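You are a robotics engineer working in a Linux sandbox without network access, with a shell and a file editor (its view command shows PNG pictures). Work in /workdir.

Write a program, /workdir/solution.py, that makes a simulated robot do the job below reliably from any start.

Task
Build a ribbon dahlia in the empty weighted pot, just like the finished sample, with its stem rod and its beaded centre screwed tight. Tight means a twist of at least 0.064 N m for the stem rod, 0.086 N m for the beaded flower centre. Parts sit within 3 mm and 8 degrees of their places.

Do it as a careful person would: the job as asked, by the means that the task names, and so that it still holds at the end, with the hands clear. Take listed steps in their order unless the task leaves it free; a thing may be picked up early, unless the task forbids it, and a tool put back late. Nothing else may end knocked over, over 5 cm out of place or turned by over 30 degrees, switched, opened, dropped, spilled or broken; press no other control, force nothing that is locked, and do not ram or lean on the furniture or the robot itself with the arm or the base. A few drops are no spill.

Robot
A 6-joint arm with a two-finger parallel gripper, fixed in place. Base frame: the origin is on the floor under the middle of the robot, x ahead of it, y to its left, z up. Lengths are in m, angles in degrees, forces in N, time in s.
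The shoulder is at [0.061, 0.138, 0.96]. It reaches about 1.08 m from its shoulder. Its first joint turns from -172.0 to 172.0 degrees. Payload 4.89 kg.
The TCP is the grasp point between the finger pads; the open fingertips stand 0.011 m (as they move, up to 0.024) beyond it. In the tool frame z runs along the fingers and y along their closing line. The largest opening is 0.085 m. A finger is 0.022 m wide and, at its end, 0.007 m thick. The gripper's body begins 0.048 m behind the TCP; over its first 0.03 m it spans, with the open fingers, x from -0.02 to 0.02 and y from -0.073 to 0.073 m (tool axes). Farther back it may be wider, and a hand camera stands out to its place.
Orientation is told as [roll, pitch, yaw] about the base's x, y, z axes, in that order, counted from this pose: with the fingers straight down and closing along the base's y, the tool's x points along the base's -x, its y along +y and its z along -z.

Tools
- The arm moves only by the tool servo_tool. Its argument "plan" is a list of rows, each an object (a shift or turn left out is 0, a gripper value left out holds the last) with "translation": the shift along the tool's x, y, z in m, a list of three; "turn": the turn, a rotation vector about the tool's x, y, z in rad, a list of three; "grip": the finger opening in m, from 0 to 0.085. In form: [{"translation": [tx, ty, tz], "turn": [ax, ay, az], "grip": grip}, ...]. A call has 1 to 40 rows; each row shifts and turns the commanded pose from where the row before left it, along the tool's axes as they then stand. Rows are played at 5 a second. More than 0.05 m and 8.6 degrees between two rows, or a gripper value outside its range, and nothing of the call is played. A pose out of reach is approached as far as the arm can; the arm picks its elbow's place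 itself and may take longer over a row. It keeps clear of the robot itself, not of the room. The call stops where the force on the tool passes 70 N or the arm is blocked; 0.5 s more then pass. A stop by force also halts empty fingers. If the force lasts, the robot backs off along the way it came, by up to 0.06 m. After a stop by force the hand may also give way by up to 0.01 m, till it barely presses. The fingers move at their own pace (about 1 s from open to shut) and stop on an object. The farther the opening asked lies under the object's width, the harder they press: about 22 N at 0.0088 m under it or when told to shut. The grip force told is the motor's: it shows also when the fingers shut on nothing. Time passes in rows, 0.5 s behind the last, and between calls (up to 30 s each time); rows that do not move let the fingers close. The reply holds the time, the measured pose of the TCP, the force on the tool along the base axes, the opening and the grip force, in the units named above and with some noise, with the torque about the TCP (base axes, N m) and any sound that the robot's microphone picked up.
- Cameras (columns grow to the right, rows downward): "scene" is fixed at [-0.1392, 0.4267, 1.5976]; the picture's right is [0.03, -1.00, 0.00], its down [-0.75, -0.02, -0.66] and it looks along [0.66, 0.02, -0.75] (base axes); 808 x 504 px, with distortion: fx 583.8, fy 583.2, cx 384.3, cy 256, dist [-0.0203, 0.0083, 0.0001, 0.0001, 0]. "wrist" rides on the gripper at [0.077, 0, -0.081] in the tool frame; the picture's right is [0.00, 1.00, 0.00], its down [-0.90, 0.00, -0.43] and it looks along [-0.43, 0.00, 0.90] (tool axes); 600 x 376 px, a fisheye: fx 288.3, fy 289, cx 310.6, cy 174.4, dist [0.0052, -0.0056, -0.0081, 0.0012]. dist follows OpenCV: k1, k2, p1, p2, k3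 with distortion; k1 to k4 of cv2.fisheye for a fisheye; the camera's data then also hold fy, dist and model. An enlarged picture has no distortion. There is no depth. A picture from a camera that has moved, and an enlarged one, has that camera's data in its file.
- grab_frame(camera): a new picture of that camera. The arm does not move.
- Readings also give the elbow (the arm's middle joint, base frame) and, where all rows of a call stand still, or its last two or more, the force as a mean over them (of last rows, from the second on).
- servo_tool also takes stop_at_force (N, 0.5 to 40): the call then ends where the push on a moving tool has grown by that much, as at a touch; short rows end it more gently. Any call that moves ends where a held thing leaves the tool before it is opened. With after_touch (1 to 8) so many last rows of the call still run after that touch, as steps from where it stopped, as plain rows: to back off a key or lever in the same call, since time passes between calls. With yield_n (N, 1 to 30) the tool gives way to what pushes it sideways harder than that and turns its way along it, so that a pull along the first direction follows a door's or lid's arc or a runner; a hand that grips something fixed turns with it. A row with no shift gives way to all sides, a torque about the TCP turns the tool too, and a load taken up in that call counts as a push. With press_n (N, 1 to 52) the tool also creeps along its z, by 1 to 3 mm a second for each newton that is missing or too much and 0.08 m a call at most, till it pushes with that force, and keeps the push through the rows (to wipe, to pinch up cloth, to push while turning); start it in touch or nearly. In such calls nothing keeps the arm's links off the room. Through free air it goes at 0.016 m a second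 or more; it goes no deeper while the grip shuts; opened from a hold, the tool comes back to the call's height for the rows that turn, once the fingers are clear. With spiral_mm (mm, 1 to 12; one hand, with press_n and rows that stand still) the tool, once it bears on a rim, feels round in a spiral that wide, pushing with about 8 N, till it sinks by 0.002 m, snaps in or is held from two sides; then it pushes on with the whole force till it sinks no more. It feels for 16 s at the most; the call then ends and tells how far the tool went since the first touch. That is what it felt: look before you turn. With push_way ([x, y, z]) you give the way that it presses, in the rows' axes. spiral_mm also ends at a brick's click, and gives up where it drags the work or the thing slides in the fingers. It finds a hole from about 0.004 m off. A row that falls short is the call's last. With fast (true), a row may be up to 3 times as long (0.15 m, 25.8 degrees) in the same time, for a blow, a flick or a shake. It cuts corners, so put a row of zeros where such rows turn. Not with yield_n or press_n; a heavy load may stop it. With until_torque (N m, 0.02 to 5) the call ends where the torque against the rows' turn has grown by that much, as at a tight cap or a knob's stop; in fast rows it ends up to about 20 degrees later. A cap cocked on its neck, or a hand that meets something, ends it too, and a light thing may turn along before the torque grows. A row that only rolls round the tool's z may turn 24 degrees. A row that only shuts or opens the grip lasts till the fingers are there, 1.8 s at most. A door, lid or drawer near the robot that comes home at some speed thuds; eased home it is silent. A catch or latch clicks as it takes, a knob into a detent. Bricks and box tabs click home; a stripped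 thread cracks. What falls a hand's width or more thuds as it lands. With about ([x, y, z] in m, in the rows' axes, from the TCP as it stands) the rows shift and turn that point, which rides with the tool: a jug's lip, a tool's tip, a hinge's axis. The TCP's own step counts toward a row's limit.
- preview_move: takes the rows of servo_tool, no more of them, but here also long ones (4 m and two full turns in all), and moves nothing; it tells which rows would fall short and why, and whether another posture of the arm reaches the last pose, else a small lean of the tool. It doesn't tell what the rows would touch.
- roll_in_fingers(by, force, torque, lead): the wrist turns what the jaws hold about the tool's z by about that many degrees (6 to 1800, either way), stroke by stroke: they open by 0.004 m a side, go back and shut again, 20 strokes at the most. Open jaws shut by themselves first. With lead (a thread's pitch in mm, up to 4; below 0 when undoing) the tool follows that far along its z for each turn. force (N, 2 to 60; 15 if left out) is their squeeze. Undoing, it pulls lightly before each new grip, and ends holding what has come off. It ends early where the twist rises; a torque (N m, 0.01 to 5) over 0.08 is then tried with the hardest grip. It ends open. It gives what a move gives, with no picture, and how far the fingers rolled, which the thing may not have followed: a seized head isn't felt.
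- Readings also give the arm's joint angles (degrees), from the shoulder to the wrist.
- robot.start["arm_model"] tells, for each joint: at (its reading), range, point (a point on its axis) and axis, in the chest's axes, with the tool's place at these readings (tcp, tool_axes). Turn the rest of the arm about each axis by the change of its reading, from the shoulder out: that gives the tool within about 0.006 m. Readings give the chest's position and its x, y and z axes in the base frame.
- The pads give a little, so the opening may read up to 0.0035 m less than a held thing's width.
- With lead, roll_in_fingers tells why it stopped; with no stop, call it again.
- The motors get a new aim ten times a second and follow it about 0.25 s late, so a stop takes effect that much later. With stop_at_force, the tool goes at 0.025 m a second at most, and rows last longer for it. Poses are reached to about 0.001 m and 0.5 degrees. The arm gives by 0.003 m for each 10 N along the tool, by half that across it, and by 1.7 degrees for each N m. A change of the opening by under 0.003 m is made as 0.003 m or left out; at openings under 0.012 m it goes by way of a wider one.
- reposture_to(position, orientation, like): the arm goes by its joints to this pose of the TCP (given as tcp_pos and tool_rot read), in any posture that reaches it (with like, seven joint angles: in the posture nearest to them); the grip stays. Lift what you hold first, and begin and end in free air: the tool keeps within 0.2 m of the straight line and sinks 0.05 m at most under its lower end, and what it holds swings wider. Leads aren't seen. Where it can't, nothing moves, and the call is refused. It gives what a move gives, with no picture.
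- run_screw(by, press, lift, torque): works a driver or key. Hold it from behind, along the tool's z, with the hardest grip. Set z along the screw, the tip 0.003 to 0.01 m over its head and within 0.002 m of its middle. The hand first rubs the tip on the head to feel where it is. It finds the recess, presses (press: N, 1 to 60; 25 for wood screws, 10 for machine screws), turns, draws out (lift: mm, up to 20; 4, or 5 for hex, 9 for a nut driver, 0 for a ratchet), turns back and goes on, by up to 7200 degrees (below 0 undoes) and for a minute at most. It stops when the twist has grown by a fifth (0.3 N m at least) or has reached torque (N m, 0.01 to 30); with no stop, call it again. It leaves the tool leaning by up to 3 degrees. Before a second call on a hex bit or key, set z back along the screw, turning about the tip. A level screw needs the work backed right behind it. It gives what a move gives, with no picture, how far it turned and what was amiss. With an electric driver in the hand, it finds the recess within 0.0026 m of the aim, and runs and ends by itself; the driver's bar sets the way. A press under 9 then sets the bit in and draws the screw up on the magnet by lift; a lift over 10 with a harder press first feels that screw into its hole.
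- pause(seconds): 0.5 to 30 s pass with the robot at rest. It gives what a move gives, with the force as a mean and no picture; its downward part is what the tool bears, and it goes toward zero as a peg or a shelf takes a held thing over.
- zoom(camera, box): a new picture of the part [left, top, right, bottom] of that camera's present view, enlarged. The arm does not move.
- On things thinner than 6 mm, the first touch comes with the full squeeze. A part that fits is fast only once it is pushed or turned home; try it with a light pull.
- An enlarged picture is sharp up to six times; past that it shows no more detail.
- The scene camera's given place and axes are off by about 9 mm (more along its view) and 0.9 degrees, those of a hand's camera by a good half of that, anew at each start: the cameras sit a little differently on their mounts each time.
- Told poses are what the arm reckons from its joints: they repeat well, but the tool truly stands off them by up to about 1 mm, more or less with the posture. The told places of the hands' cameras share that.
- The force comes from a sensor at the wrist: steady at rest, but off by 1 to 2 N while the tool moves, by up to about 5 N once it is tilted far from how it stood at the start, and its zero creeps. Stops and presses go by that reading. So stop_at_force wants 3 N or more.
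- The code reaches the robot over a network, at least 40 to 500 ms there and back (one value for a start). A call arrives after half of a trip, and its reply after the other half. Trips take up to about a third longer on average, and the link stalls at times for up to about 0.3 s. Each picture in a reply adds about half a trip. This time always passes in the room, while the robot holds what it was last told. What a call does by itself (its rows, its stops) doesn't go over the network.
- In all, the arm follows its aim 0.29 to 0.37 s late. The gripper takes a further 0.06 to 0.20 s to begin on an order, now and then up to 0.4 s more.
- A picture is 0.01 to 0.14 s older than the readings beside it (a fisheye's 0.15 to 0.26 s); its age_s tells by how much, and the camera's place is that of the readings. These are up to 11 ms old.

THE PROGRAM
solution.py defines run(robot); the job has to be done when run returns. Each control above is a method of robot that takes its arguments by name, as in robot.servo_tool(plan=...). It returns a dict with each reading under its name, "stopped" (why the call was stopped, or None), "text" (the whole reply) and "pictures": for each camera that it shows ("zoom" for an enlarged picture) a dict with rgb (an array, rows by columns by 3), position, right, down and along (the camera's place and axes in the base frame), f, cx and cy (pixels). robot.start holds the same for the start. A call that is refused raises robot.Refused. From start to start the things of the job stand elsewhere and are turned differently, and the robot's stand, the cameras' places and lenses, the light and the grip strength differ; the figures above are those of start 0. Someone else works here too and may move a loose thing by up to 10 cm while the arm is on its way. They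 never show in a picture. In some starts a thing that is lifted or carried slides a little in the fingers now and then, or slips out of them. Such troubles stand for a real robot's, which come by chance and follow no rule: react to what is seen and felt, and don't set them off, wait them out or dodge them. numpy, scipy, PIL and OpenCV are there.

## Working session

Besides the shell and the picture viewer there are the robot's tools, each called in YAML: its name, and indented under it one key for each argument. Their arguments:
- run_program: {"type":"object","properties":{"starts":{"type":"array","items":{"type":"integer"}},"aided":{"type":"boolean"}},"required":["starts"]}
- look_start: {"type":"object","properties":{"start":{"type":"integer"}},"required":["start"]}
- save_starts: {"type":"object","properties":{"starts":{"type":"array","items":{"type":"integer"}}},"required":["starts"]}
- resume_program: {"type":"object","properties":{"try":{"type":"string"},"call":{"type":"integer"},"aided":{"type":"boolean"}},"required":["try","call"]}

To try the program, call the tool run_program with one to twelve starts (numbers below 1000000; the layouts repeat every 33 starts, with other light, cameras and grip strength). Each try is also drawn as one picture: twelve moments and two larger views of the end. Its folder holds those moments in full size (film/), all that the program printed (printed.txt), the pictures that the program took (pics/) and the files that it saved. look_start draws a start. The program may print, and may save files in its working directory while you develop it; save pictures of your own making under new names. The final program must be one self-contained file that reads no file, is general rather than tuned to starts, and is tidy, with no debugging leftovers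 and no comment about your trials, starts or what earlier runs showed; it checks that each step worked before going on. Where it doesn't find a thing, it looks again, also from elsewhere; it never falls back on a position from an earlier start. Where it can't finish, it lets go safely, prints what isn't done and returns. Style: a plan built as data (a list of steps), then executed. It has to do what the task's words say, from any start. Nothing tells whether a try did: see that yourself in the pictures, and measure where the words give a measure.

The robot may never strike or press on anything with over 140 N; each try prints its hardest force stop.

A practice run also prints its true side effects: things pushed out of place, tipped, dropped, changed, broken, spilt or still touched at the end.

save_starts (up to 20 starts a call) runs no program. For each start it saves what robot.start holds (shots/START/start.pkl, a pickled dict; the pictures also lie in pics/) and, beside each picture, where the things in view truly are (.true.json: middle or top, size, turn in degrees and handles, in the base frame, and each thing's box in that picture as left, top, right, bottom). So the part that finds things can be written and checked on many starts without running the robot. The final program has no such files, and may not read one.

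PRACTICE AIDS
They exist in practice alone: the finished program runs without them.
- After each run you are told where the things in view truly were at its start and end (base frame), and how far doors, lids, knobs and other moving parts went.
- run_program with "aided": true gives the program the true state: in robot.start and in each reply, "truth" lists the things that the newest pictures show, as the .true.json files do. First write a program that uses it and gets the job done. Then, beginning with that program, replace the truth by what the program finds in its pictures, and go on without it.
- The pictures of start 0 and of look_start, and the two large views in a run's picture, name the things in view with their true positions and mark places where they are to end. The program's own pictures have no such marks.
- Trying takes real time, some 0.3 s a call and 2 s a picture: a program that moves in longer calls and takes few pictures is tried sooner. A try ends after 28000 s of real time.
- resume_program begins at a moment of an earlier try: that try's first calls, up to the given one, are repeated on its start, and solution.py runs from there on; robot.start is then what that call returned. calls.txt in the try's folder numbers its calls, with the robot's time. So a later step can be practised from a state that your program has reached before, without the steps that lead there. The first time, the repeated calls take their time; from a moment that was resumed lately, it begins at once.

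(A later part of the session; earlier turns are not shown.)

```bash
cd /workdir; cat build.sh; wc -l src/* dev/*; cat src/a_geometry.py src/b_arm.py src/c_camera.py
```

```text
#!/bin/sh
cd /workdir
if [ "$1" = spy ]; then cat src/*.py dev/spy.py > solution.py; else cat src/*.py > solution.py; fi
python -c "import ast,sys; ast.parse(open('solution.py').read())" && wc -l solution.py
   140 src/a_geometry.py
   143 src/b_arm.py
    74 src/c_camera.py
   206 src/d_outline.py
    84 src/e_colour.py
   124 src/f_travel.py
    86 src/g_parts.py
   195 src/h_bench.py
   121 src/i_hand.py
   387 src/j_job.py
    66 dev/base0.py
    27 dev/data.py
    44 dev/h_collect.py
    16 dev/lay.py
    80 dev/m1.py
    14 dev/mont.py
     2 dev/mounts.pkl
    68 dev/spy.py
    26 dev/t_cal.py
    39 dev/t_dims.py
     6 dev/t_lead.py
    32 dev/t_map.py
    15 dev/t_mask.py
    16 dev/t_near.py
    23 dev/t_parts.py
    19 dev/t_prof.py
     8 dev/t_sample.py
    17 dev/t_spot.py
    10 dev/t_tilt.py
  2088 total
"""Builds a ribbon dahlia in the empty pot, like the finished sample.

The hand camera maps the bench and finds each part by its colour and size. Close
pictures then give the place and the axis of the part's hub, on the bench and again
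in the fingers. The job itself is the list PLAN at the end of this file.
Lengths are in m and angles in degrees.
"""
from dataclasses import dataclass, replace
from itertools import islice, product

import cv2
import numpy as np
from scipy import ndimage
from scipy.optimize import least_squares
from scipy.spatial.transform import Rotation

UP = np.array([0.0, 0.0, 1.0])
FINGERS_DOWN = np.diag([-1.0, 1.0, -1.0])


class Trouble(Exception):
    """A step did not work; the message says what was seen or felt."""


class Slipped(Trouble):
    """What the fingers held has left them."""


# --------------------------------------------------------------------------- geometry

def norm(v):
    return np.linalg.norm(v, axis=-1)


def unit(v):
    v = np.asarray(v, float)
    return v / np.maximum(norm(v), 1e-12)[..., None]


def level(v):
    return np.asarray(v, float) * [1.0, 1.0, 0.0]


def bearing_of(v):
    return np.degrees(np.arctan2(v[1], v[0]))


def toward(bearing):
    return np.array([np.cos(np.radians(bearing)), np.sin(np.radians(bearing)), 0.0])


def wrap(angle, period=360.0):
    return (angle + period / 2) % period - period / 2


def angle_between(a, b):
    return np.degrees(np.arccos(np.clip(unit(a) @ unit(b), -1.0, 1.0)))


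def rotation(vector):
    return cv2.Rodrigues(np.array(vector, float))[0]


def turn(axis, angle):
    return rotation(unit(axis) * np.radians(angle))


def swing(a, b):
    """Rotation vector of the shortest turn from direction a to direction b."""
    return unit(np.cross(a, b)) * np.radians(angle_between(a, b))


def across(axis):
    """Two unit vectors at right angles to the axis and to each other."""
    first = unit(np.cross(axis, np.eye(3)[np.argmin(np.abs(axis))]))
    return first, np.cross(axis, first)


def facing(yaw, lean=0.0):
    """Tool axes for fingers that point down and lean toward the bearing yaw."""
    return turn(UP, yaw) @ turn([0, 1, 0], -lean) @ FINGERS_DOWN


@dataclass(frozen=True, eq=False)
class Pose:
    """Place and axes of the tool."""
    p: np.ndarray
    R: np.ndarray

    def to_world(self, local):
        return self.p + np.asarray(local) @ self.R.T

    def to_local(self, world):
        return (np.asarray(world) - self.p) @ self.R

    def shifted(self, shift):
        return Pose(self.p + shift, self.R)

    def backed(self, distance):
        """This pose, drawn back along the fingers."""
        return self.shifted(-distance * self.R[:, 2])

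    def turned(self, point, angle):
        """This pose, turned about the upright line through a point."""
        spin = turn(UP, angle)
        return Pose(point + spin @ (self.p - point), spin @ self.R)


def uprighting(axis, yaw):
    """Tool axes, at about this yaw, that set an axis of the tool frame upright."""
    return facing(yaw) @ rotation(swing(axis, -UP))


def placing(local, world, R):
    """The pose with axes R that brings a point of the tool frame to a place."""
    return Pose(np.asarray(world) - R @ local, R)


@dataclass(frozen=True, eq=False)
class Placed:
    """Where a round thing is: the middle of its top, and the axis that points out of it."""
    top: np.ndarray
    axis: np.ndarray

    @property
    def tilt(self):
        return angle_between(self.axis, UP)

    def below(self, depth):
        return self.top - depth * self.axis

    def shifted(self, shift):
        return Placed(self.top + shift, self.axis)

    def seen_from(self, pose):
        return Placed(pose.to_local(self.top), self.axis @ pose.R)

    def carried_to(self, pose):
        return Placed(pose.to_world(self.top), pose.R @ self.axis)


# --------------------------------------------------------------------------- the arm

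SHOULDER = np.array([0.06, 0.0, 0.96])
SIDE_OFFSET, WRIST_OFFSET, WRIST_TO_TCP = 0.133, 0.1, 0.242
MAX_STRETCH, MAX_ROLL = 0.806, 160.0
FULL_OPENING, FINGER_HALF_WIDTH = 0.085, 0.011
CAMERA = np.array([0.077, 0.0, -0.081])


def heading(point):
    """Angle of the first joint when the wrist stands over a point."""
    flat = level(point - SHOULDER)
    return bearing_of(flat) - np.degrees(np.arcsin(min(1.0, SIDE_OFFSET / norm(flat))))


def wrist_joints(pose):
    """Middles of the three wrist joints, from the hand inward."""
    last = pose.p - WRIST_TO_TCP * pose.R[:, 2]
    left = toward(heading(last) + 90)
    middle = last - WRIST_OFFSET * unit(np.cross(pose.R[:, 2], left))
    return last, middle, middle - SIDE_OFFSET * left


def lean_and_yaw(pose):
    """The tool's lean as a rotation vector, and its yaw, within half a turn of the arm's."""
    lean = swing(UP, -pose.R[:, 2])
    yaw = bearing_of((rotation(-lean) @ pose.R @ FINGERS_DOWN)[:, 0])
    arm = heading(pose.p - WRIST_TO_TCP * pose.R[:, 2])
    return lean, arm + wrap(yaw - arm)


def reachable(pose, spare=0.0):
    last, middle, first = wrist_joints(pose)
    outward, hand = unit(last - middle), -pose.R[:, 0]
    return (0.25 < norm(first - SHOULDER) < MAX_STRETCH - spare
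            and angle_between(outward, hand) < MAX_ROLL
            and abs(pose.R[:, 2] @ unit(middle - first)) < 0.85)


def fingertip(opening):
    """How far the fingertips stand beyond the TCP at an opening."""
    return float(np.interp(opening, [0.0, 0.03, 0.05, 0.06, 0.07, 0.076, 0.085],
                           [0.024, 0.024, 0.0225, 0.021, 0.018, 0.016, 0.011]))


def line(start, end, step=0.045, angle=8.0):
    """Poses along the straight way from one pose to another, without the first."""
    (lean0, yaw0), (lean1, yaw1) = lean_and_yaw(start), lean_and_yaw(end)
    turning = abs(yaw1 - yaw0) + np.degrees(norm(lean1 - lean0))
    if norm(lean0) + norm(lean1) + norm(end.p - start.p) < 1e-6:
        angle = 20.0    # rows that only roll may turn farther
    count = max(1, int(np.ceil(max(norm(end.p - start.p) / step, turning / angle))))
    return [Pose(start.p + s * (end.p - start.p),
                 rotation(lean0 + s * (lean1 - lean0)) @ facing(yaw0 + s * (yaw1 - yaw0)))
            for s in np.arange(1, count + 1) / count]


class Arm:
    """Sends absolute poses as servo rows, and keeps the newest readings."""

    def __init__(self, robot):
        self.robot = robot
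        self.read(robot.start)
        self.aim = self.pose
        self.opening = self.width

    def read(self, reply):
        axes = Rotation.from_euler("xyz", reply["tool_rot"], degrees=True).as_matrix()
        self.pose = Pose(np.array(reply["tcp_pos"], float), axes @ FINGERS_DOWN)
        self.wrench = np.array([reply["ft_force"], reply["ft_torque"]], float) @ self.pose.R
        self.width = reply["grip_width"]
        return reply

    def follow(self, steps, touch=None):
        """Plays poses and finger openings in turn. Tells whether a touch of this force ended it."""
        rows = []
        for step in steps:
            if isinstance(step, Pose):
                shift = self.aim.to_local(step.p)
                spin = Rotation.from_matrix(self.aim.R.T @ step.R).as_rotvec()
                rows.append({"translation": shift.round(7).tolist(), "turn": spin.round(7).tolist()})
                self.aim = step
            else:
                self.opening = float(step)
                rows.append({"grip": self.opening})
        limits = {"stop_at_force": touch} if touch else {}
        for first in range(0, len(rows), 40):
            try:
                stopped = self.read(self.robot.servo_tool(plan=rows[first:first + 40], **limits))["stopped"]
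            except self.robot.Refused as refusal:
                stopped = f"refused: {refusal}"
            if stopped:
                self.aim = self.pose
                if "left the tool" in stopped:
                    raise Slipped("the part slipped out of the fingers")
                if touch and "force" in stopped:
                    return True
                raise Trouble(f"the arm stopped ({stopped})")
        return False

    def move(self, pose, step=0.045):
        self.follow(line(self.aim, pose, step))

    def grip(self, opening):
        self.follow([opening])

    def feel(self, count=2):
        """Steadies the force and torque, kept in the tool's axes, by more readings at rest."""
        readings = []
        for _ in range(count):
            self.follow([self.aim])
            readings.append(self.wrench)
        self.wrench = np.mean(readings, axis=0)
        return self.wrench

    def load_since(self, free, point):
        """The upward push, and the twist about the upright through a point, since a reading."""
        force, torque = (self.wrench - free) @ self.pose.R.T
        return force[2], (torque + np.cross(self.pose.p - point, force))[2]

    def settle(self, pose, point=(0.0, 0.0, 0.0)):
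        """Goes to a nearby pose, and corrects until a point of the tool frame is in place."""
        goal = pose.to_world(point)
        self.move(pose, step=0.02)
        for _ in range(3):
            miss = goal - self.pose.to_world(point)
            if np.abs(miss).max() < 0.00062:
                break
            self.aim = self.pose
            askew = angle_between(self.pose.R[:, 2], pose.R[:, 2]) > 0.45
            self.move(pose if askew else self.pose.shifted(miss))

    def probe(self, pose, touch=3.5):
        """Goes slowly to a pose unless something is in the way; returns how far short it ends."""
        way, short = unit(pose.p - self.aim.p), np.inf
        for _ in range(6):
            if not self.follow(line(self.aim, pose, step=0.005), touch):
                return 0.0
            short, before = float((pose.p - self.pose.p) @ way), short
            if short < 0.001 or short > before - 0.001:
                break
        return max(short, 0.0)

# --------------------------------------------------------------------------- pictures

class View:
    """A picture and its camera. A mount (shift and turn, tool axes) corrects the told camera."""

    def __init__(self, picture, tool=None, mount=None):
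        self.picture, self.tool = picture, tool
        self.rgb = picture["rgb"]
        self.eye = np.array(picture["position"], float)
        self.axes = np.stack([picture["right"], picture["down"], picture["along"]], axis=1)
        self.focal = np.array([picture["f"], picture.get("fy", picture["f"])])
        self.middle = np.array([picture["cx"], picture["cy"]])
        if mount is not None:
            self.eye = self.eye + tool.R @ mount[:3]
            self.axes = rotation(tool.R @ mount[3:]) @ self.axes

    def pixels(self, points):
        local = (np.asarray(points) - self.eye) @ self.axes
        flat, depth = local[..., :2], local[..., 2:]
        if self.picture.get("model") == "fisheye":
            radius = np.maximum(norm(flat), 1e-9)[..., None]
            angle = np.arctan2(radius, depth)
            bend = np.polyval([*self.picture["dist"][::-1], 1.0], angle ** 2)
            flat = flat / radius * angle * bend
        else:
            flat = flat / np.maximum(depth, 1e-6)
        return self.middle + self.focal * flat

    def ray(self, pixel):
        """Direction through a pixel of a picture without distortion."""
        return unit(self.axes @ [*((pixel - self.middle) / self.focal), 1.0])

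    def scale(self, point):
        """Pixels per metre at a point."""
        return self.focal[0] / norm(point - self.eye)

    def inside(self, pixels):
        return np.all((pixels >= 1) & (pixels <= np.array(self.rgb.shape[1::-1]) - 2), axis=-1)


def sample(image, pixels):
    return cv2.remap(image, pixels.astype(np.float32), None, cv2.INTER_LINEAR,
                     borderMode=cv2.BORDER_REPLICATE)


class HandCamera:
    """Takes pictures with the wrist camera, corrected by its measured mount."""

    def __init__(self, robot, arm):
        self.robot, self.arm = robot, arm
        self.mount = np.zeros(6)
        self.wide()

    def wide(self):
        reply = self.robot.grab_frame(camera="wrist")
        self.newest = View(reply["pictures"]["wrist"], self.arm.pose, self.mount)
        return self.newest

    def zoom(self, box):
        reply = self.robot.zoom(camera="wrist", box=[float(b) for b in box])
        return View(reply["pictures"]["zoom"], self.arm.pose, self.mount)

    def close_up(self, points, margin):
        """An enlarged picture that holds the points and a margin round them."""
        points = self.newest.tool.to_world(self.arm.pose.to_local(np.atleast_2d(points)))
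        pixels = self.newest.pixels(points)
        size = np.array(self.newest.rgb.shape[1::-1])
        room = np.array([[margin * self.newest.scale(point)] for point in points])
        low, high = (pixels - room).min(axis=0), (pixels + room).max(axis=0)
        half = np.clip((high - low).max() / 2, 45, size[1] / 2)
        middle = np.clip((low + high) / 2, half, size - half)
        return self.zoom([*(middle - half), *(middle + half)])
```

```bash
cd /workdir; cat src/d_outline.py src/e_colour.py src/g_parts.py
```

```text
# --------------------------------------------------------------------------- outlines

@dataclass(frozen=True)
class Shape:
    """The edges that a round thing shows. Depths count down from its top."""
    rims: tuple = ()        # whole circles: radius, depth
    arcs: tuple = ()        # circles that show only toward the eye: radius, depth
    sides: tuple = ()       # cylinders: radius, depth from, depth to
    balls: tuple = ()       # radius, depth
    grain: float = 0.0004   # the finest detail that is matched


def outline(shape, placed, eye):
    """Points on the visible edges, as offsets from the top, and the edges' directions."""
    axis, sight = placed.axis, eye - placed.top
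    aside = sight - (sight @ axis) * axis
    near = unit(aside + 1e-9 * across(axis)[0])
    left = np.cross(axis, near)
    offsets, directions = [], []

    def circle(middle, radius, first, second, half_turn):
        count = int(np.clip(radius * half_turn / shape.grain * 0.8, 8, 60))
        angle = half_turn * (2 * (np.arange(count)[:, None] + 0.5) / count - 1)
        offsets.append(middle + radius * (np.cos(angle) * first + np.sin(angle) * second))
        directions.append(np.cos(angle) * second - np.sin(angle) * first)

    for radius, depth in shape.rims:
        circle(-depth * axis, radius, near, left, np.pi)
    for radius, depth in shape.arcs:
        circle(-depth * axis, radius, near, left, np.radians(65))
    for radius, start, end in shape.sides:
        seen = (end - start) * norm(aside) / norm(sight)
        count = int(min(30, 0.4 * seen / shape.grain))
        lead = min(0.9, radius / max(norm(aside), 1e-9))
        for side in (-1, 1):
            edge = radius * (lead * near + side * np.sqrt(1 - lead ** 2) * left)
            offsets.append(edge - np.linspace(start, end, count)[:, None] * axis)
            directions.append(np.tile(axis, (count, 1)))
    for radius, depth in shape.balls:
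        line_of_sight = unit(sight + depth * axis)
        circle(-depth * axis, radius, np.cross(line_of_sight, left), left, np.radians(140))
    return np.vstack(offsets), np.vstack(directions)


def drawn(shape, placed, view):
    """The outline in a picture: offsets from the top, pixels and the edges' normals."""
    offsets, directions = outline(shape, placed, view.eye)
    pixels = view.pixels(placed.top + offsets)
    along = unit(view.pixels(placed.top + offsets + 1e-5 * directions) - pixels)
    return offsets, pixels, along[:, ::-1] * [1, -1]


def doubled(normals):
    """Directions with their angle doubled, so that opposite ones are alike."""
    x, y = normals[..., 0], normals[..., 1]
    return np.stack([x * x - y * y, 2 * x * y], axis=-1)


class EdgeMap:
    """The edges of an enlarged picture, at the grain of a shape that stands at a point."""

    def __init__(self, view, shape, point):
        self.view, self.shape = view, shape
        self.grain = max(1.0, shape.grain * view.scale(point))
        tones = np.sqrt(view.rgb.astype(np.float32) / 255)
        self.smooth = cv2.GaussianBlur(tones, (0, 0), max(0.8, 0.35 * self.grain))
        small = cv2.resize(self.smooth, None, fx=1 / self.grain, fy=1 / self.grain,
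                           interpolation=cv2.INTER_AREA)
        slope = np.stack([cv2.Sobel(small, cv2.CV_32F, *order) / 8 for order in ((1, 0), (0, 1))], -1)
        power = (slope ** 2).sum(axis=(2, 3))
        faint = 3 * np.quantile(power, 0.3) + 4e-5
        self.field = (doubled(slope).sum(axis=2) / (power + faint)[..., None]).astype(np.float32)

    def shrunk(self, pixels):
        return (pixels + 0.5) / self.grain - 0.5

    def support(self, placed):
        """How well the picture's edges run along the outline, from 0 to 1."""
        _, pixels, normals = drawn(self.shape, placed, self.view)
        found = sample(self.field, self.shrunk(pixels)[None])[0]
        return float(np.mean((found * doubled(normals)).sum(axis=1) * self.view.inside(pixels)))

    def matches(self, guess, reach):
        """The best few shifts of a guess across the picture, as support and ray to the top."""
        _, pixels, normals = drawn(self.shape, guess, self.view)
        top = self.view.pixels(guess.top)
        spots = np.rint((pixels - top) / self.grain).astype(int)
        low = spots.min(axis=0)
        stencil = np.zeros((*(spots.max(axis=0) - low + 1)[::-1], 2), np.float32)
        np.add.at(stencil, tuple((spots - low).T[::-1]), doubled(normals) / len(spots))
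        span = int(np.ceil(reach * self.view.scale(guess.top) / self.grain))
        middle = np.rint(self.shrunk(top))
        corner = middle + low - span
        window = cv2.warpAffine(self.field, np.array([[1, 0, -corner[0]], [0, 1, -corner[1]]]),
                                (stencil.shape[1] + 2 * span, stencil.shape[0] + 2 * span))
        scores = cv2.matchTemplate(window, stencil, cv2.TM_CCORR)
        found = []
        for _ in range(3):
            _, score, _, spot = cv2.minMaxLoc(scores)
            cv2.circle(scores, spot, 5, -1.0, -1)
            found.append((score, self.view.ray((middle + spot - span + 0.5) * self.grain - 0.5)))
        return found

    def edges_near(self, placed, reach):
        """For outline points: their offsets, the nearest edge pixels, normals and weights."""
        offsets, pixels, normals = drawn(self.shape, placed, self.view)
        steps = np.linspace(-reach, reach, 25) * self.grain
        spots = pixels[:, None] + steps[:, None] * normals[:, None]
        half = 0.25 * self.grain * normals[:, None]
        strength = norm(sample(self.smooth, spots + half) - sample(self.smooth, spots - half))
        peaks = (strength[:, 1:-1] >= strength[:, :-2]) & (strength[:, 1:-1] > strength[:, 2:])
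        nearness = np.exp(-1.5 * (steps[1:-1] / steps[-1]) ** 2)
        best = np.argmax(np.sqrt(strength[:, 1:-1]) * peaks * nearness, axis=1)
        rows = np.arange(len(pixels))
        before, at, after = (strength[rows, best + k] for k in range(3))
        fine = 0.5 * (after - before) / np.maximum(2 * at - before - after, 1e-6)
        shift = steps[best + 1] + np.clip(fine, -0.5, 0.5) * (steps[1] - steps[0])
        edges = pixels + shift[:, None] * normals
        weights = peaks[rows, best] * self.view.inside(edges) * at / (at + 0.01)
        return offsets, edges, normals, weights


def meeting_point(eyes, rays):
    """The point nearest to some rays, and by how much the farthest one misses it."""
    planes = [np.eye(3) - np.outer(ray, ray) for ray in rays]
    point = np.linalg.solve(sum(planes), sum(plane @ eye for plane, eye in zip(planes, eyes)))
    return point, max(norm(plane @ (point - eye)) for plane, eye in zip(planes, eyes))


def fitted(maps, placed, belief):
    """Draws an outline onto the edges of the pictures. belief gives misfits to what is known."""
    for reach in (2.5, 1.8, 1.2, 1.0):
        found = [edge_map.edges_near(placed, reach) for edge_map in maps]
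        sideways = np.array(across(placed.axis))

        def moved(x):
            spin = rotation(x[3:] @ sideways)
            return Placed(placed.top + x[:3], spin @ placed.axis), spin

        def misfits(x):
            trial, spin = moved(x)
            parts = [belief(trial)]
            for edge_map, (offsets, edges, normals, weights) in zip(maps, found):
                gap = ((edge_map.view.pixels(trial.top + offsets @ spin.T) - edges) * normals).sum(axis=1)
                gap = gap / (0.2 * reach * edge_map.grain)
                parts.append(weights * np.sign(gap) * np.sqrt(np.log1p(gap ** 2)))
            return np.concatenate(parts)

        placed = moved(least_squares(misfits, np.zeros(5), x_scale=[1e-3] * 3 + [0.05] * 2,
                                     max_nfev=12).x)[0]
    return placed


def near_to(guess, shift, angle):
    """A belief that a thing lies within about a shift and an angle of a guess."""
    return lambda placed: np.concatenate([(placed.top - guess.top) / shift,
                                          (placed.axis - guess.axis) / np.radians(angle)])


def locate(views, shape, guesses, reach, belief=None):
    """Finds a shape within reach of one of some guesses; returns its place and its support."""
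    maps = [EdgeMap(view, shape, guesses[0].top) for view in views]
    eyes = [view.eye for view in views]
    trials = []
    for guess in guesses:
        for found in product(*(edge_map.matches(guess, reach) for edge_map in maps)):
            scores, rays = zip(*found)
            if len(views) == 1:
                top, miss = eyes[0] + rays[0] * norm(guess.top - eyes[0]), 0.0
            else:
                top, miss = meeting_point(eyes, rays)
            if miss < 0.002 and norm(top - guess.top) < 2 * reach + 0.01:
                trials.append((np.mean(scores), Placed(top, guess.axis)))
    results, tried = [(guesses[0], 0.0)], []
    for _, trial in sorted(trials, key=lambda entry: -entry[0]):
        if len(tried) < 4 and all(norm(trial.top - other.top) > 0.002
                                  or angle_between(trial.axis, other.axis) > 15 for other in tried):
            tried.append(trial)
            placed = fitted(maps, trial, belief or near_to(trial, 0.01, 15))
            results.append((placed, float(np.mean([edge_map.support(placed) for edge_map in maps]))))
    return max(results, key=lambda entry: entry[1])


def axes_round(axis, spread, step):
    """Directions about a step apart, within an angle of an axis, the nearest first."""
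    first = across(axis)[0]
    axes = [axis]
    for tilt in np.arange(step, spread + 1e-6, step):
        count = int(np.ceil(360 * np.sin(np.radians(tilt)) / step))
        axes += [turn(axis, 360 * k / count) @ turn(first, tilt) @ axis for k in range(count)]
    return axes


def measured_mount(sightings, start):
    """The camera's mount and a point's place, from pictures and the point's pixel in each."""
    def misfits(x):
        gaps = [(x[:3] - start) / 0.03, x[3:6] / 0.02, x[6:] / 0.03]
        for view, pixel in sightings:
            corrected = View(view.picture, view.tool, x[3:])
            gaps.append((corrected.pixels(x[:3]) - pixel) / (0.0003 * corrected.scale(x[:3])))
        return np.concatenate(gaps)

    fit = least_squares(misfits, np.concatenate([start, np.zeros(6)]), x_scale=0.001, loss="soft_l1")
    return fit.x[3:], fit.x[:3], 0.0003 * float(np.sqrt(np.mean(fit.fun[9:] ** 2)))


# --------------------------------------------------------------------------- colours

# Hue from and to, then saturation from and to, in a picture whose grey is balanced.
COLOURS = {"green": (100, 155, 0.22, 1.0), "purple": (250, 295, 0.35, 1.0),
           "pink": (320, 355, 0.2, 0.62), "beige": (37, 60, 0.15, 0.42),
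           "yellow": (38, 58, 0.44, 1.0), "clay": (6, 25, 0.25, 0.62),
           "board": (175, 220, 0.07, 0.3), "any": (0, 360, 0.25, 1.0)}
BANDS = 0.001 * np.array([0, 5, 9, 13, 18, 24, 31, 39, 47, 56, 66, 76])
CELL = 0.0015


def grey_of(rgb):
    """The colour that light grey has in a picture."""
    some = rgb.reshape(-1, 3)[::7].astype(np.float32)
    darkest = some.min(axis=1)
    low, high = np.quantile(darkest, [0.6, 0.9])
    return np.median(some[(darkest >= low) & (darkest <= high)], axis=0)


class ColourMap:
    """Tells which colour a picture shows at places in the room."""

    def __init__(self, view, cast=None):
        self.view, self.masks = view, {}
        grey = grey_of(view.rgb)
        if cast is not None:
            grey = (cast * grey.mean() / cast.mean()).astype(np.float32)
        smooth = cv2.GaussianBlur(view.rgb.astype(np.float32), (0, 0), 0.8)
        self.hsv = cv2.cvtColor(smooth / grey, cv2.COLOR_RGB2HSV)

    def mask(self, colour):
        if colour not in self.masks:
            hue, saturation, value = np.moveaxis(self.hsv, 2, 0)
            first, last, pale, strong = COLOURS[colour]
            self.masks[colour] = ((hue >= first) & (hue <= last) & (saturation >= pale)
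                                  & (saturation <= strong) & (value > 0.16)).astype(np.float32)
        return self.masks[colour]

    def shows(self, colour, points):
        """For a grid of points: how far each has the colour, and whether it is in the picture."""
        pixels = self.view.pixels(points)
        seen = self.view.inside(pixels).astype(np.float32)
        return sample(self.mask(colour), pixels) * seen, seen

    def bands(self, colour, placed):
        """The colour's share in each ring-shaped band round a thing's axis."""
        first, second = across(placed.axis)
        angle = np.linspace(0, 2 * np.pi, 120, endpoint=False)[:, None]
        radii = np.linspace(BANDS[:-1], BANDS[1:], 9)[1::2].T.reshape(-1, 1, 1)
        mask, seen = self.shows(colour, placed.top + radii * (np.cos(angle) * first + np.sin(angle) * second))
        return mask.reshape(len(BANDS) - 1, -1).sum(axis=1) / (seen.reshape(len(BANDS) - 1, -1).sum(axis=1) + 1)

    def misfit(self, colour, shares, placed):
        """How far the bands round a thing are from having these shares."""
        return float(norm(self.bands(colour, placed)[:len(shares)] - shares) / norm(shares))

    def spots(self, colour, shares, middle, span):
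        """Places on the level of a point, near it, where the bands have about these shares."""
        steps = np.arange(-span, span, CELL)
        grid = middle + np.stack([*np.meshgrid(steps, steps), np.zeros((len(steps),) * 2)], axis=-1)
        mask, seen = self.shows(colour, grid)
        misfit = np.zeros_like(mask)
        for share, inner, outer in zip(shares, BANDS, BANDS[1:]):
            cells = np.arange(-int(outer / CELL), int(outer / CELL) + 1) * CELL
            radius = np.hypot(*np.meshgrid(cells, cells))
            band = ((radius >= inner) & (radius < outer)).astype(np.float32)
            band /= band.sum()
            found = cv2.filter2D(mask, -1, band, borderType=cv2.BORDER_CONSTANT)
            visible = cv2.filter2D(seen, -1, band, borderType=cv2.BORDER_CONSTANT)
            misfit += (found / np.maximum(visible, 0.5) - share) ** 2 + 0.03 * (1 - visible)
        misfit = np.sqrt(np.maximum(misfit, 0)) / norm(shares)
        best = (misfit == ndimage.minimum_filter(misfit, 15)) & (misfit < 0.55)
        return [(float(misfit[cell]), grid[cell]) for cell in zip(*np.nonzero(best))]

    def long_way(self, colour, placed, length):
        """The direction across a thing's axis in which its colour reaches farthest."""
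        first, second = across(placed.axis)
        angle = np.radians(np.arange(180))
        ways = np.cos(angle)[:, None] * first + np.sin(angle)[:, None] * second
        mask, _ = self.shows(colour, placed.top + np.linspace(-length, length, 60)[:, None, None] * ways)
        reach = ndimage.gaussian_filter1d(mask.sum(axis=0), 8, mode="wrap")
        return ways[np.argmax(reach)]


# --------------------------------------------------------------------------- the parts

@dataclass(frozen=True)
class Kind:
    """A kind of part: how it looks and how the fingers take it."""
    name: str
    colour: str
    shares: tuple      # of its colour, in the BANDS round its axis
    shape: Shape
    height: float      # of its hub
    radius: float      # over its petals or leaves
    widths: tuple      # least and greatest finger opening when it is held
    bearing: float     # how far under its top the middle line of the pads crosses its axis
    depth: float       # how far under its top the fingertips may come

    @property
    def opening(self):
        return min(FULL_OPENING, self.widths[1] + (0.006 if self.widths[1] < 0.02 else 0.011))

    def overlap(self, lean):
        """How far the fingertips reach past the bearing point when they lean against the axis."""
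        corner = FINGER_HALF_WIDTH * abs(np.sin(np.radians(lean)))
        return (self.depth - self.bearing - corner) / np.cos(np.radians(lean))

    def grasp(self, placed, yaw, lean):
        """The pose that takes the part; yaw and lean count from the part's own axis."""
        R = rotation(swing(UP, placed.axis)) @ facing(yaw, lean)
        pad = fingertip(np.mean(self.widths)) - self.overlap(lean)
        return placing([0, 0, pad], placed.below(self.bearing), R)

    def bulk(self, placed):
        """Points round the room that the part takes up."""
        first, second = across(placed.axis)
        rim = [self.radius * (np.cos(a) * first + np.sin(a) * second) for a in np.arange(12) * np.pi / 6]
        depths = np.linspace(0, self.height, 2 + int(self.height / 0.03))
        return np.array([placed.below(depth) + offset for depth in depths for offset in rim])


def hub(radius, shown):
    """A tube whose outside shows down to some depth."""
    return Shape(rims=((radius, 0.0002), (0.00322, 0.0007)), arcs=((radius, shown),),
                 sides=((radius, 0.002, shown - 0.001),))


def ring(name, colour, outer_shares, *sizes):
    return Kind(f"{name} petal ring", colour, (0, 0.15, 0.8, 1, *outer_shares), hub(0.00798, 0.0107),
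                0.013, *sizes)


def stem(length, base):
    """The rod's tip and shaft, down to the top of a hub of some radius."""
    cuts = np.linspace(0.001, length - 0.006, 2 + int(length / 0.05))
    return Shape(rims=((0.0019, 0.0), (base, length)), arcs=((ROD_RADIUS, 0.0083),),
                 sides=tuple((ROD_RADIUS, *ends) for ends in zip(cuts, cuts[1:])), grain=0.0006)


BENCH_GUESS, BOARD, LOW_THINGS = 0.76, 0.018, 0.062
POT_RADIUS, POT_HEIGHT, POT_SHARES = 0.053, 0.052, (0, 0, 0, 0, 0, 0, 0, 0.03, 0.68, 0.17, 0.02)
INSERT = Shape(rims=((0.008, 0.0), (0.004, 0.0)))
FLOWER_RADIUS, FLOWER_HEIGHT = 0.068, 0.198
PITCH, THREAD = 0.001, 0.006
ROD_RADIUS, ROD_STANDS, FOOT_RADIUS, FOOT_DEPTH = 0.003, 0.176, 0.0093, 0.162
ROD_SHAPE = replace(stem(FOOT_DEPTH, FOOT_RADIUS), arcs=((FOOT_RADIUS, ROD_STANDS),), grain=0.0007)
HUB_WIDTHS = (0.0125, 0.0175)

ROD = Kind("stem rod", "yellow", (1, 0.75, 0.22, 0, 0, 0), ROD_SHAPE,
           0.184, FOOT_RADIUS, (0.003, 0.009), 0.016, 0.034)
ROD_BY_FOOT = replace(ROD, widths=(0.015, 0.022), bearing=0.166, depth=0.175)
SLEEVE = Kind("stem sleeve", "green", (0.93, 0.7, 0.2, 0.02, 0, 0), hub(0.00646, 0.0216),
              0.022, 0.0065, (0.0095, 0.0155), 0.0, 0.014)
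COLLAR = Kind("leaf collar", "green", (0.9, 0.87, 0.5, 0.38, 0.34, 0.29, 0.22, 0.16), hub(0.00696, 0.0136),
              0.014, 0.052, (0.0105, 0.0165), 0.0, 0.008)
CALYX = Kind("calyx", "green", (0.85, 1, 1, 0.9, 0.45, 0.02, 0), Shape(rims=hub(0.00796, 0.0).rims),
             0.015, 0.024, (0.036, 0.05), 0.001, 0.011)
LARGEST = ring("largest", "purple", (1, 1, 1, 1, 0.8, 0.21, 0), 0.066, HUB_WIDTHS, 0.0, 0.0085)
LARGE = ring("large", "purple", (1, 1, 1, 0.95, 0.39, 0.02, 0), 0.057, HUB_WIDTHS, 0.0, 0.0075)
MEDIUM = ring("medium", "pink", (1, 1, 0.98, 0.53, 0.06, 0), 0.047, HUB_WIDTHS, 0.0, 0.0062)
SMALL = ring("small", "pink", (1, 0.98, 0.5, 0.05, 0), 0.038, (0.062, 0.079), -0.007, 0.007)
SMALLEST = replace(ring("smallest", "beige", (), 0.0265, (0.043, 0.056), -0.005, 0.009),
                   shares=(0.5, 0.45, 0.95, 1, 0.85, 0.28, 0.02, 0.01))
CENTRE = Kind("beaded centre", "yellow", (1, 1, 0.82, 0.12, 0, 0),
              Shape(balls=((0.0121, 0.0115),), arcs=((0.009, 0.028),), grain=0.0009),
              0.028, 0.0125, (0.02, 0.027), 0.0115, 0.0185)
KINDS = (ROD, SLEEVE, COLLAR, CALYX, LARGEST, LARGE, MEDIUM, SMALL, SMALLEST, CENTRE)
```

```bash
cd /workdir; cat src/f_travel.py src/h_bench.py
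```

```text
# --------------------------------------------------------------------------- keeping clear

def body_balls(pose, opening):
    """Balls (middles and radii) that cover the hand, its camera and the wrist; fingers first."""
    half, balls = opening / 2, []
    for side in (-1, 1):
        balls += [(0, side * (half + 0.002), fingertip(opening) - 0.012, 0.012),
                  (0, side * (half + 0.012), -0.02, 0.018)]
    balls += [(0, side * (0.043 + 0.12 * opening), -0.055, 0.021) for side in (-1, 1)]
    balls += [(0, 0, -0.07, 0.03), (0, 0, -0.11, 0.042), (0, 0, -0.17, 0.045),
              (CAMERA[0], 0, CAMERA[2] - 0.012, 0.028)]
    balls = np.array(balls)
    last, middle, first = wrist_joints(pose)
    wrist = [last, middle, (middle + first) / 2, first, first + 0.2 * (first - middle),
             first + 0.08 * unit(SHOULDER - first), first + 0.16 * unit(SHOULDER - first)]
    return (np.vstack([pose.to_world(balls[:, :3]), wrist]),
            np.concatenate([balls[:, 3], [0.046] * len(wrist)]))


class Space:
    """What stands on the bench, as upright cylinders over a floor that covers all low things."""

    def __init__(self, arm, floor):
        self.arm, self.floor = arm, floor
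        self.things = {}
        self.load = np.zeros((0, 3))

    def put(self, name, point, *cylinders):
        """Notes a thing that is made of cylinders (radius, bottom, top) round a point."""
        self.things[name] = [(point[0], point[1], *cylinder) for cylinder in cylinders]

    def gaps(self, points, but=()):
        """How far each point is from the nearest thing."""
        gaps = points[:, 2] - (-np.inf if "floor" in but else self.floor)
        for name, cylinders in self.things.items():
            for x, y, radius, bottom, top in () if name in but else cylinders:
                aside = np.maximum(np.hypot(points[:, 0] - x, points[:, 1] - y) - radius, 0)
                above = np.maximum(np.maximum(points[:, 2] - top, bottom - points[:, 2]), 0)
                gaps = np.minimum(gaps, np.hypot(aside, above))
        return gaps

    def hides(self, eye, point):
        return self.gaps(np.linspace(eye, point, 100), but=("floor", "rod")).min() < 0.003

    def clearance(self, pose, opening):
        middles, radii = body_balls(pose, opening)
        return float(np.concatenate([self.gaps(middles) - radii, self.gaps(pose.to_world(self.load))]).min())

    def fits(self, pose, opening, but=(), room=0.008):
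        """Whether the hand can work at a pose; its fingers may come down among the low things."""
        middles, radii = body_balls(pose, opening)
        return (reachable(pose) and (self.gaps(middles, ("floor", *but)) - radii).min() > room
                and (middles[4:, 2] - radii[4:]).min() > self.floor - 0.025)

    def best(self, choices, opening, room=0.012):
        """The first of some poses that the arm reaches with room to spare."""
        for pose in choices:
            if reachable(pose) and self.clearance(pose, opening) > room:
                return pose
        raise Trouble("the arm cannot get there")

    def shortfall(self, way, opening):
        """By how much a way comes nearer to things than it should."""
        ends = [(pose.p, min(self.clearance(pose, opening), 0.025)) for pose in (way[0], way[-1])]
        worst = 0.0
        for start, end in zip(way, way[1:]):
            for pose in line(start, end, step=0.015, angle=10.0)[:-1]:
                if not reachable(pose, spare=-0.004):
                    return np.inf
                wanted = min([0.025] + [gap - 0.003 + 0.15 * norm(pose.p - p) for p, gap in ends])
                worst = max(worst, wanted - self.clearance(pose, opening))
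        return worst

    def raised(self, pose, height, inward=0.0):
        """A pose at least so high, drawn toward the robot as far as the arm's reach needs."""
        back = -unit(level(pose.p - SHOULDER))
        via = Pose(level(pose.p) + max(height, pose.p[2]) * UP + inward * back, pose.R)
        for _ in range(60):
            if reachable(via, spare=-0.002):
                break
            via = via.shifted(0.005 * back)
        return via

    def ways(self, start, goal):
        """Ways from one pose to another, the shortest first."""
        ways = [[start, goal]]
        low, high = sorted((start.p[2], goal.p[2]))
        heights = [low + 0.05, high, high + 0.04, high + 0.1, self.floor + 0.25, self.floor + 0.35]
        for height, inward in product(heights, (0.0, 0.08, 0.2)):
            first, second = self.raised(start, height, inward), self.raised(goal, height, inward)
            middle = line(first, second, step=0.01)
            middle = middle[len(middle) // 2]
            ways += [[start, first, goal], [start, second, goal], [start, middle, goal],
                     [start, first, second, goal]]
        return sorted(ways, key=lambda way: sum(norm(b.p - a.p) for a, b in zip(way, way[1:])))

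    def travel(self, goal, opening=None, step=0.04):
        """Goes to a pose by the shortest way that keeps clear."""
        arm = self.arm
        widest = arm.width if opening is None else max(arm.width, opening)
        tried = []
        for way in self.ways(arm.aim, goal):
            tried.append((self.shortfall(way, widest), way))
            if tried[-1][0] <= 0:
                break
        short, way = min(tried, key=lambda entry: entry[0])
        if short > 0.015:
            raise Trouble("no clear way leads there")
        steps = []
        for start, end in zip(way, way[1:]):
            steps += line(start, end, step)
        if opening is not None and opening != arm.opening:
            steps.insert(len(steps) if opening > arm.opening else 0, opening)
        arm.follow(steps + [goal, goal])


def viewpoints(target, distance, turned=0.0):
    """Poses that have the target ahead of the fingers, the most upright first."""
    outward = heading(target)
    for lean, more in product((0, 5, 10, 15, 20, 26, 32), (0.0, 0.03)):
        R = turn(toward(outward + 90), -lean) @ facing(outward + turned)
        yield placing([0, 0, distance + more], target, R)


# --------------------------------------------------------------------------- finding things

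SURVEYS = ((0.63, (-30, -10, 10, 30)), (0.56, (-44, -22, 0, 22, 44)), (0.45, (-90, -60, -30, 0, 30, 60, 90)))
SURVEY_BOX = (170, 0, 450, 280)
# Views of the pot's insert: turn, outward lean, sideways lean, and the insert's place in the tool frame.
MOUNT_VIEWS = ((0, 0, 0, (0, 0, 0.14)), (-55, 0, 0, (0, 0.04, 0.13)), (-110, 0, 0, (0, 0, 0.06)),
               (0, 5, 22, (0, 0, 0.09)), (0, 0, 0, (0, 0, 0.05)), (55, 0, 0, (0, -0.04, 0.13)),
               (110, 0, 0, (0, 0, 0.06)), (0, 5, -22, (0, 0, 0.09)), (0, 28, 0, (0, 0, 0.09)))
MAY_MOVE = 0.12
GOOD_SUPPORT = 0.6


@dataclass(frozen=True)
class Sighting:
    """A part on the bench, and the colours round it."""
    placed: Placed
    colours: ColourMap


def distinct(spots):
    """The places of scored spots, the best first, without those that repeat a better one."""
    places = []
    for _, place in sorted(spots, key=lambda spot: spot[0]):
        if all(norm(level(place - other)) > 0.025 for other in places):
            places.append(place)
    return places


class Bench:
    """Finds the pot, the sample and the parts with the hand camera."""

    def __init__(self, robot, arm, camera, space):
        self.arm, self.camera, self.space = arm, camera, space
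        self.height, self.pot, self.cast = BENCH_GUESS, None, None
        self.views, self.leads = [], {}
        self.bearing = self.bearing_of_petals([View(picture) for picture in robot.start["pictures"].values()])

    def bearing_of_petals(self, views):
        """Where, seen from the robot, some pictures show purple and pink on the bench."""
        bearings, radii = np.meshgrid(np.arange(-150, 151, 0.5), np.arange(0.3, 1.1, 0.005))
        grid = level(SHOULDER) + radii[..., None] * np.stack(
            [np.cos(np.radians(bearings)), np.sin(np.radians(bearings)), 0 * bearings], axis=-1)
        grid[..., 2] = self.part_level
        maps = [ColourMap(view) for view in views]
        found = [bearings[sum(colours.shows(colour, grid)[0] for colours in maps) > 0.9]
                 for colour in ("purple", "pink")]
        middles = [np.median(some) for some in found if len(some) > 10]
        return float(np.mean(middles)) if middles else heading(self.arm.pose.p)

    @property
    def part_level(self):
        return self.height + BOARD + 0.011

    def survey(self, attempt):
        """Takes pictures of the whole bench; later attempts look from other and more places."""
        radius, offsets = SURVEYS[min(attempt, len(SURVEYS) - 1)]
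        if bearing_of(self.arm.pose.p) > self.bearing:
            offsets = offsets[::-1]
        self.views, self.leads = [], {}
        for offset in offsets:
            bearing = self.bearing + offset
            place = level(SHOULDER) + radius * toward(bearing) + (self.height + 0.47) * UP
            self.space.travel(Pose(place, facing(bearing, 10)), FULL_OPENING)
            self.views += [self.camera.wide(), self.camera.zoom(SURVEY_BOX)]
        self.cast = np.median([unit(grey_of(view.rgb)) for view in self.views[1::2]], axis=0)

    def surveyed(self):
        """Colour maps of the survey, each with the middle of the bench that it shows."""
        for view in self.views:
            view = View(view.picture, view.tool, self.camera.mount)
            yield ColourMap(view), level(view.eye) + 0.25 * unit(level(view.axes[:, 2]))

    def spot_pots(self):
        """Notes the sample as an obstacle; returns the places where the other pot may stand."""
        top, surveyed = self.height + POT_HEIGHT, list(self.surveyed())
        ours, others = [], []
        for place in distinct([spot for colours, middle in surveyed
                               for spot in colours.spots("clay", POT_SHARES, middle + top * UP, 0.42)]):
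            if self.pot is None:
                green = max(colours.bands("green", Placed(place, UP))[:7].mean() for colours, _ in surveyed)
                (ours if green < 0.02 else others).append(place)
            else:
                (ours if norm(place - self.pot) < MAY_MOVE else others).append(place)
        for place in others[:1]:
            self.space.put("sample", place, (FLOWER_RADIUS + 0.01, 0.0, top + FLOWER_HEIGHT))
        return ours

    def spot_parts(self, kind, colours, middle, span):
        """Scored places in one picture where a part of this kind may lie."""
        rivals = [other for other in KINDS if other.colour == kind.colour]
        spots = []
        for misfit, place in colours.spots(kind.colour, kind.shares, level(middle) + self.part_level * UP, span):
            if norm(level(place - SHOULDER)) < 1.08 and not self.space.hides(colours.view.eye, place):
                fits = {other: colours.misfit(other.colour, other.shares, Placed(place, UP)) for other in rivals}
                spots.append((misfit + fits[kind] - min(fits.values()), place))
        return spots

    def leads_for(self, kind):
        """Where the survey shows parts of a kind, the likeliest first."""
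        if kind not in self.leads:
            self.leads[kind] = distinct([spot for colours, middle in self.surveyed()
                                         for spot in self.spot_parts(kind, colours, middle, 0.42)])[:4]
        return self.leads[kind]

    def look_at(self, target, distance, turned=0.0):
        self.space.travel(self.space.best(viewpoints(target, distance, turned), FULL_OPENING), FULL_OPENING)

    def measure_mount(self, place):
        """Finds the pot's insert near a place, and from many sides the camera's true mount."""
        self.look_at(place, 0.14)
        spots = ColourMap(self.camera.wide()).spots("clay", POT_SHARES, place, MAY_MOVE + POT_RADIUS)
        if not spots:
            raise Trouble("the pot is not where it was seen")
        start = insert = distinct(spots)[0]
        outward, sightings, misses = heading(start), [], 0
        for turned, lean, sideways, local in MOUNT_VIEWS:
            poses = [placing(np.array(local), insert, turn(toward(outward), sideways)
                             @ turn(toward(outward + 90), -lean - more) @ facing(outward + turned))
                     for more in (0, 5, 10, 15, 20)]
            poses = [pose for pose in poses if self.space.fits(pose, FULL_OPENING, room=0.02)]
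            if not poses:
                continue
            self.space.travel(poses[0])
            view, guess = self.camera.close_up(insert, 0.035), Placed(insert, UP)
            placed, support = locate([view], INSERT, [guess], 0.022, near_to(guess, 0.02, 0.5))
            if support > GOOD_SUPPORT + 0.05:
                sightings.append((view, view.pixels(placed.top)))
                self.camera.mount, insert, scatter = measured_mount(sightings, start)
            else:
                misses += 1
            if misses > 2:
                break
        if len(sightings) < 6 or scatter > 0.0003:
            self.camera.mount = np.zeros(6)
            raise Trouble("the views of the pot's insert do not agree")
        self.pot, self.height = insert, insert[2] - POT_HEIGHT
        self.space.floor = self.height + LOW_THINGS
        self.space.put("flower", insert, (POT_RADIUS, 0.0, insert[2]))

    def two_views(self, target, distance, points, margin, sides):
        views = []
        for turned in sides:
            self.look_at(target, distance, turned)
            views.append(self.camera.close_up(points, margin))
        return views

    def inspect(self, kind, place, colours, sides):
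        """The exact place and axis of a part of this kind at a spot, or None."""
        top = place + (kind.height - 0.011) * UP
        if kind is ROD:
            views = self.two_views(top, 0.06, [top, place], 0.022, sides)
            guesses = [Placed(top, UP)]
        else:
            views = self.two_views(place, 0.085, place, 0.03, sides)
            guesses = [Placed(top, axis) for axis in axes_round(UP, 66, 11)]
        placed, support = locate(views, kind.shape, guesses, 0.02)
        if support < GOOD_SUPPORT or not 0.008 < placed.top[2] - self.height < kind.height + 0.045:
            return None
        if kind is not ROD:
            plane = Placed(placed.below(0.003), placed.axis)
            fits = {other: colours.misfit(other.colour, other.shares, plane)
                    for other in KINDS if other.colour == kind.colour}
            if fits[kind] > min(0.55, min(fits.values()) + 0.05):
                return None
        return Placed(placed.top, UP) if placed.tilt < (1.5 if kind is ROD else 4.0) else placed

    def find(self, kind, attempt):
        """Looks for a part where it was last seen, then round there, then over the whole bench."""
        sides = ((-35, 35), (-55, 10), (-10, 55))[attempt % 3]
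        for surveys in range(len(SURVEYS) + 1):
            if surveys:
                self.survey(surveys - 1)
            leads, rejected = self.leads_for(kind), []
            while leads:
                for _ in range(2):
                    self.look_at(leads[0] + (0.173 if kind is ROD else 0.0) * UP,
                                 0.06 if kind is ROD else 0.085, sides[0])
                    colours = ColourMap(self.camera.wide(), self.cast)
                    spots = [(misfit + norm(place - leads[0]), place)
                             for misfit, place in self.spot_parts(kind, colours, leads[0], MAY_MOVE + kind.radius)
                             if all(norm(place - other) > 0.015 for other in rejected)]
                    if not spots:
                        break
                    place = distinct(spots)[0]
                    placed = self.inspect(kind, place, colours, sides)
                    if placed:
                        leads[0] = place
                        if kind is ROD:
                            self.space.put("rod", placed.top, (ROD_RADIUS, 0.0, placed.top[2]))
                        return Sighting(placed, colours)
                    rejected.append(place)
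                leads.pop(0)
        raise Trouble(f"no {kind.name} is to be seen")
```

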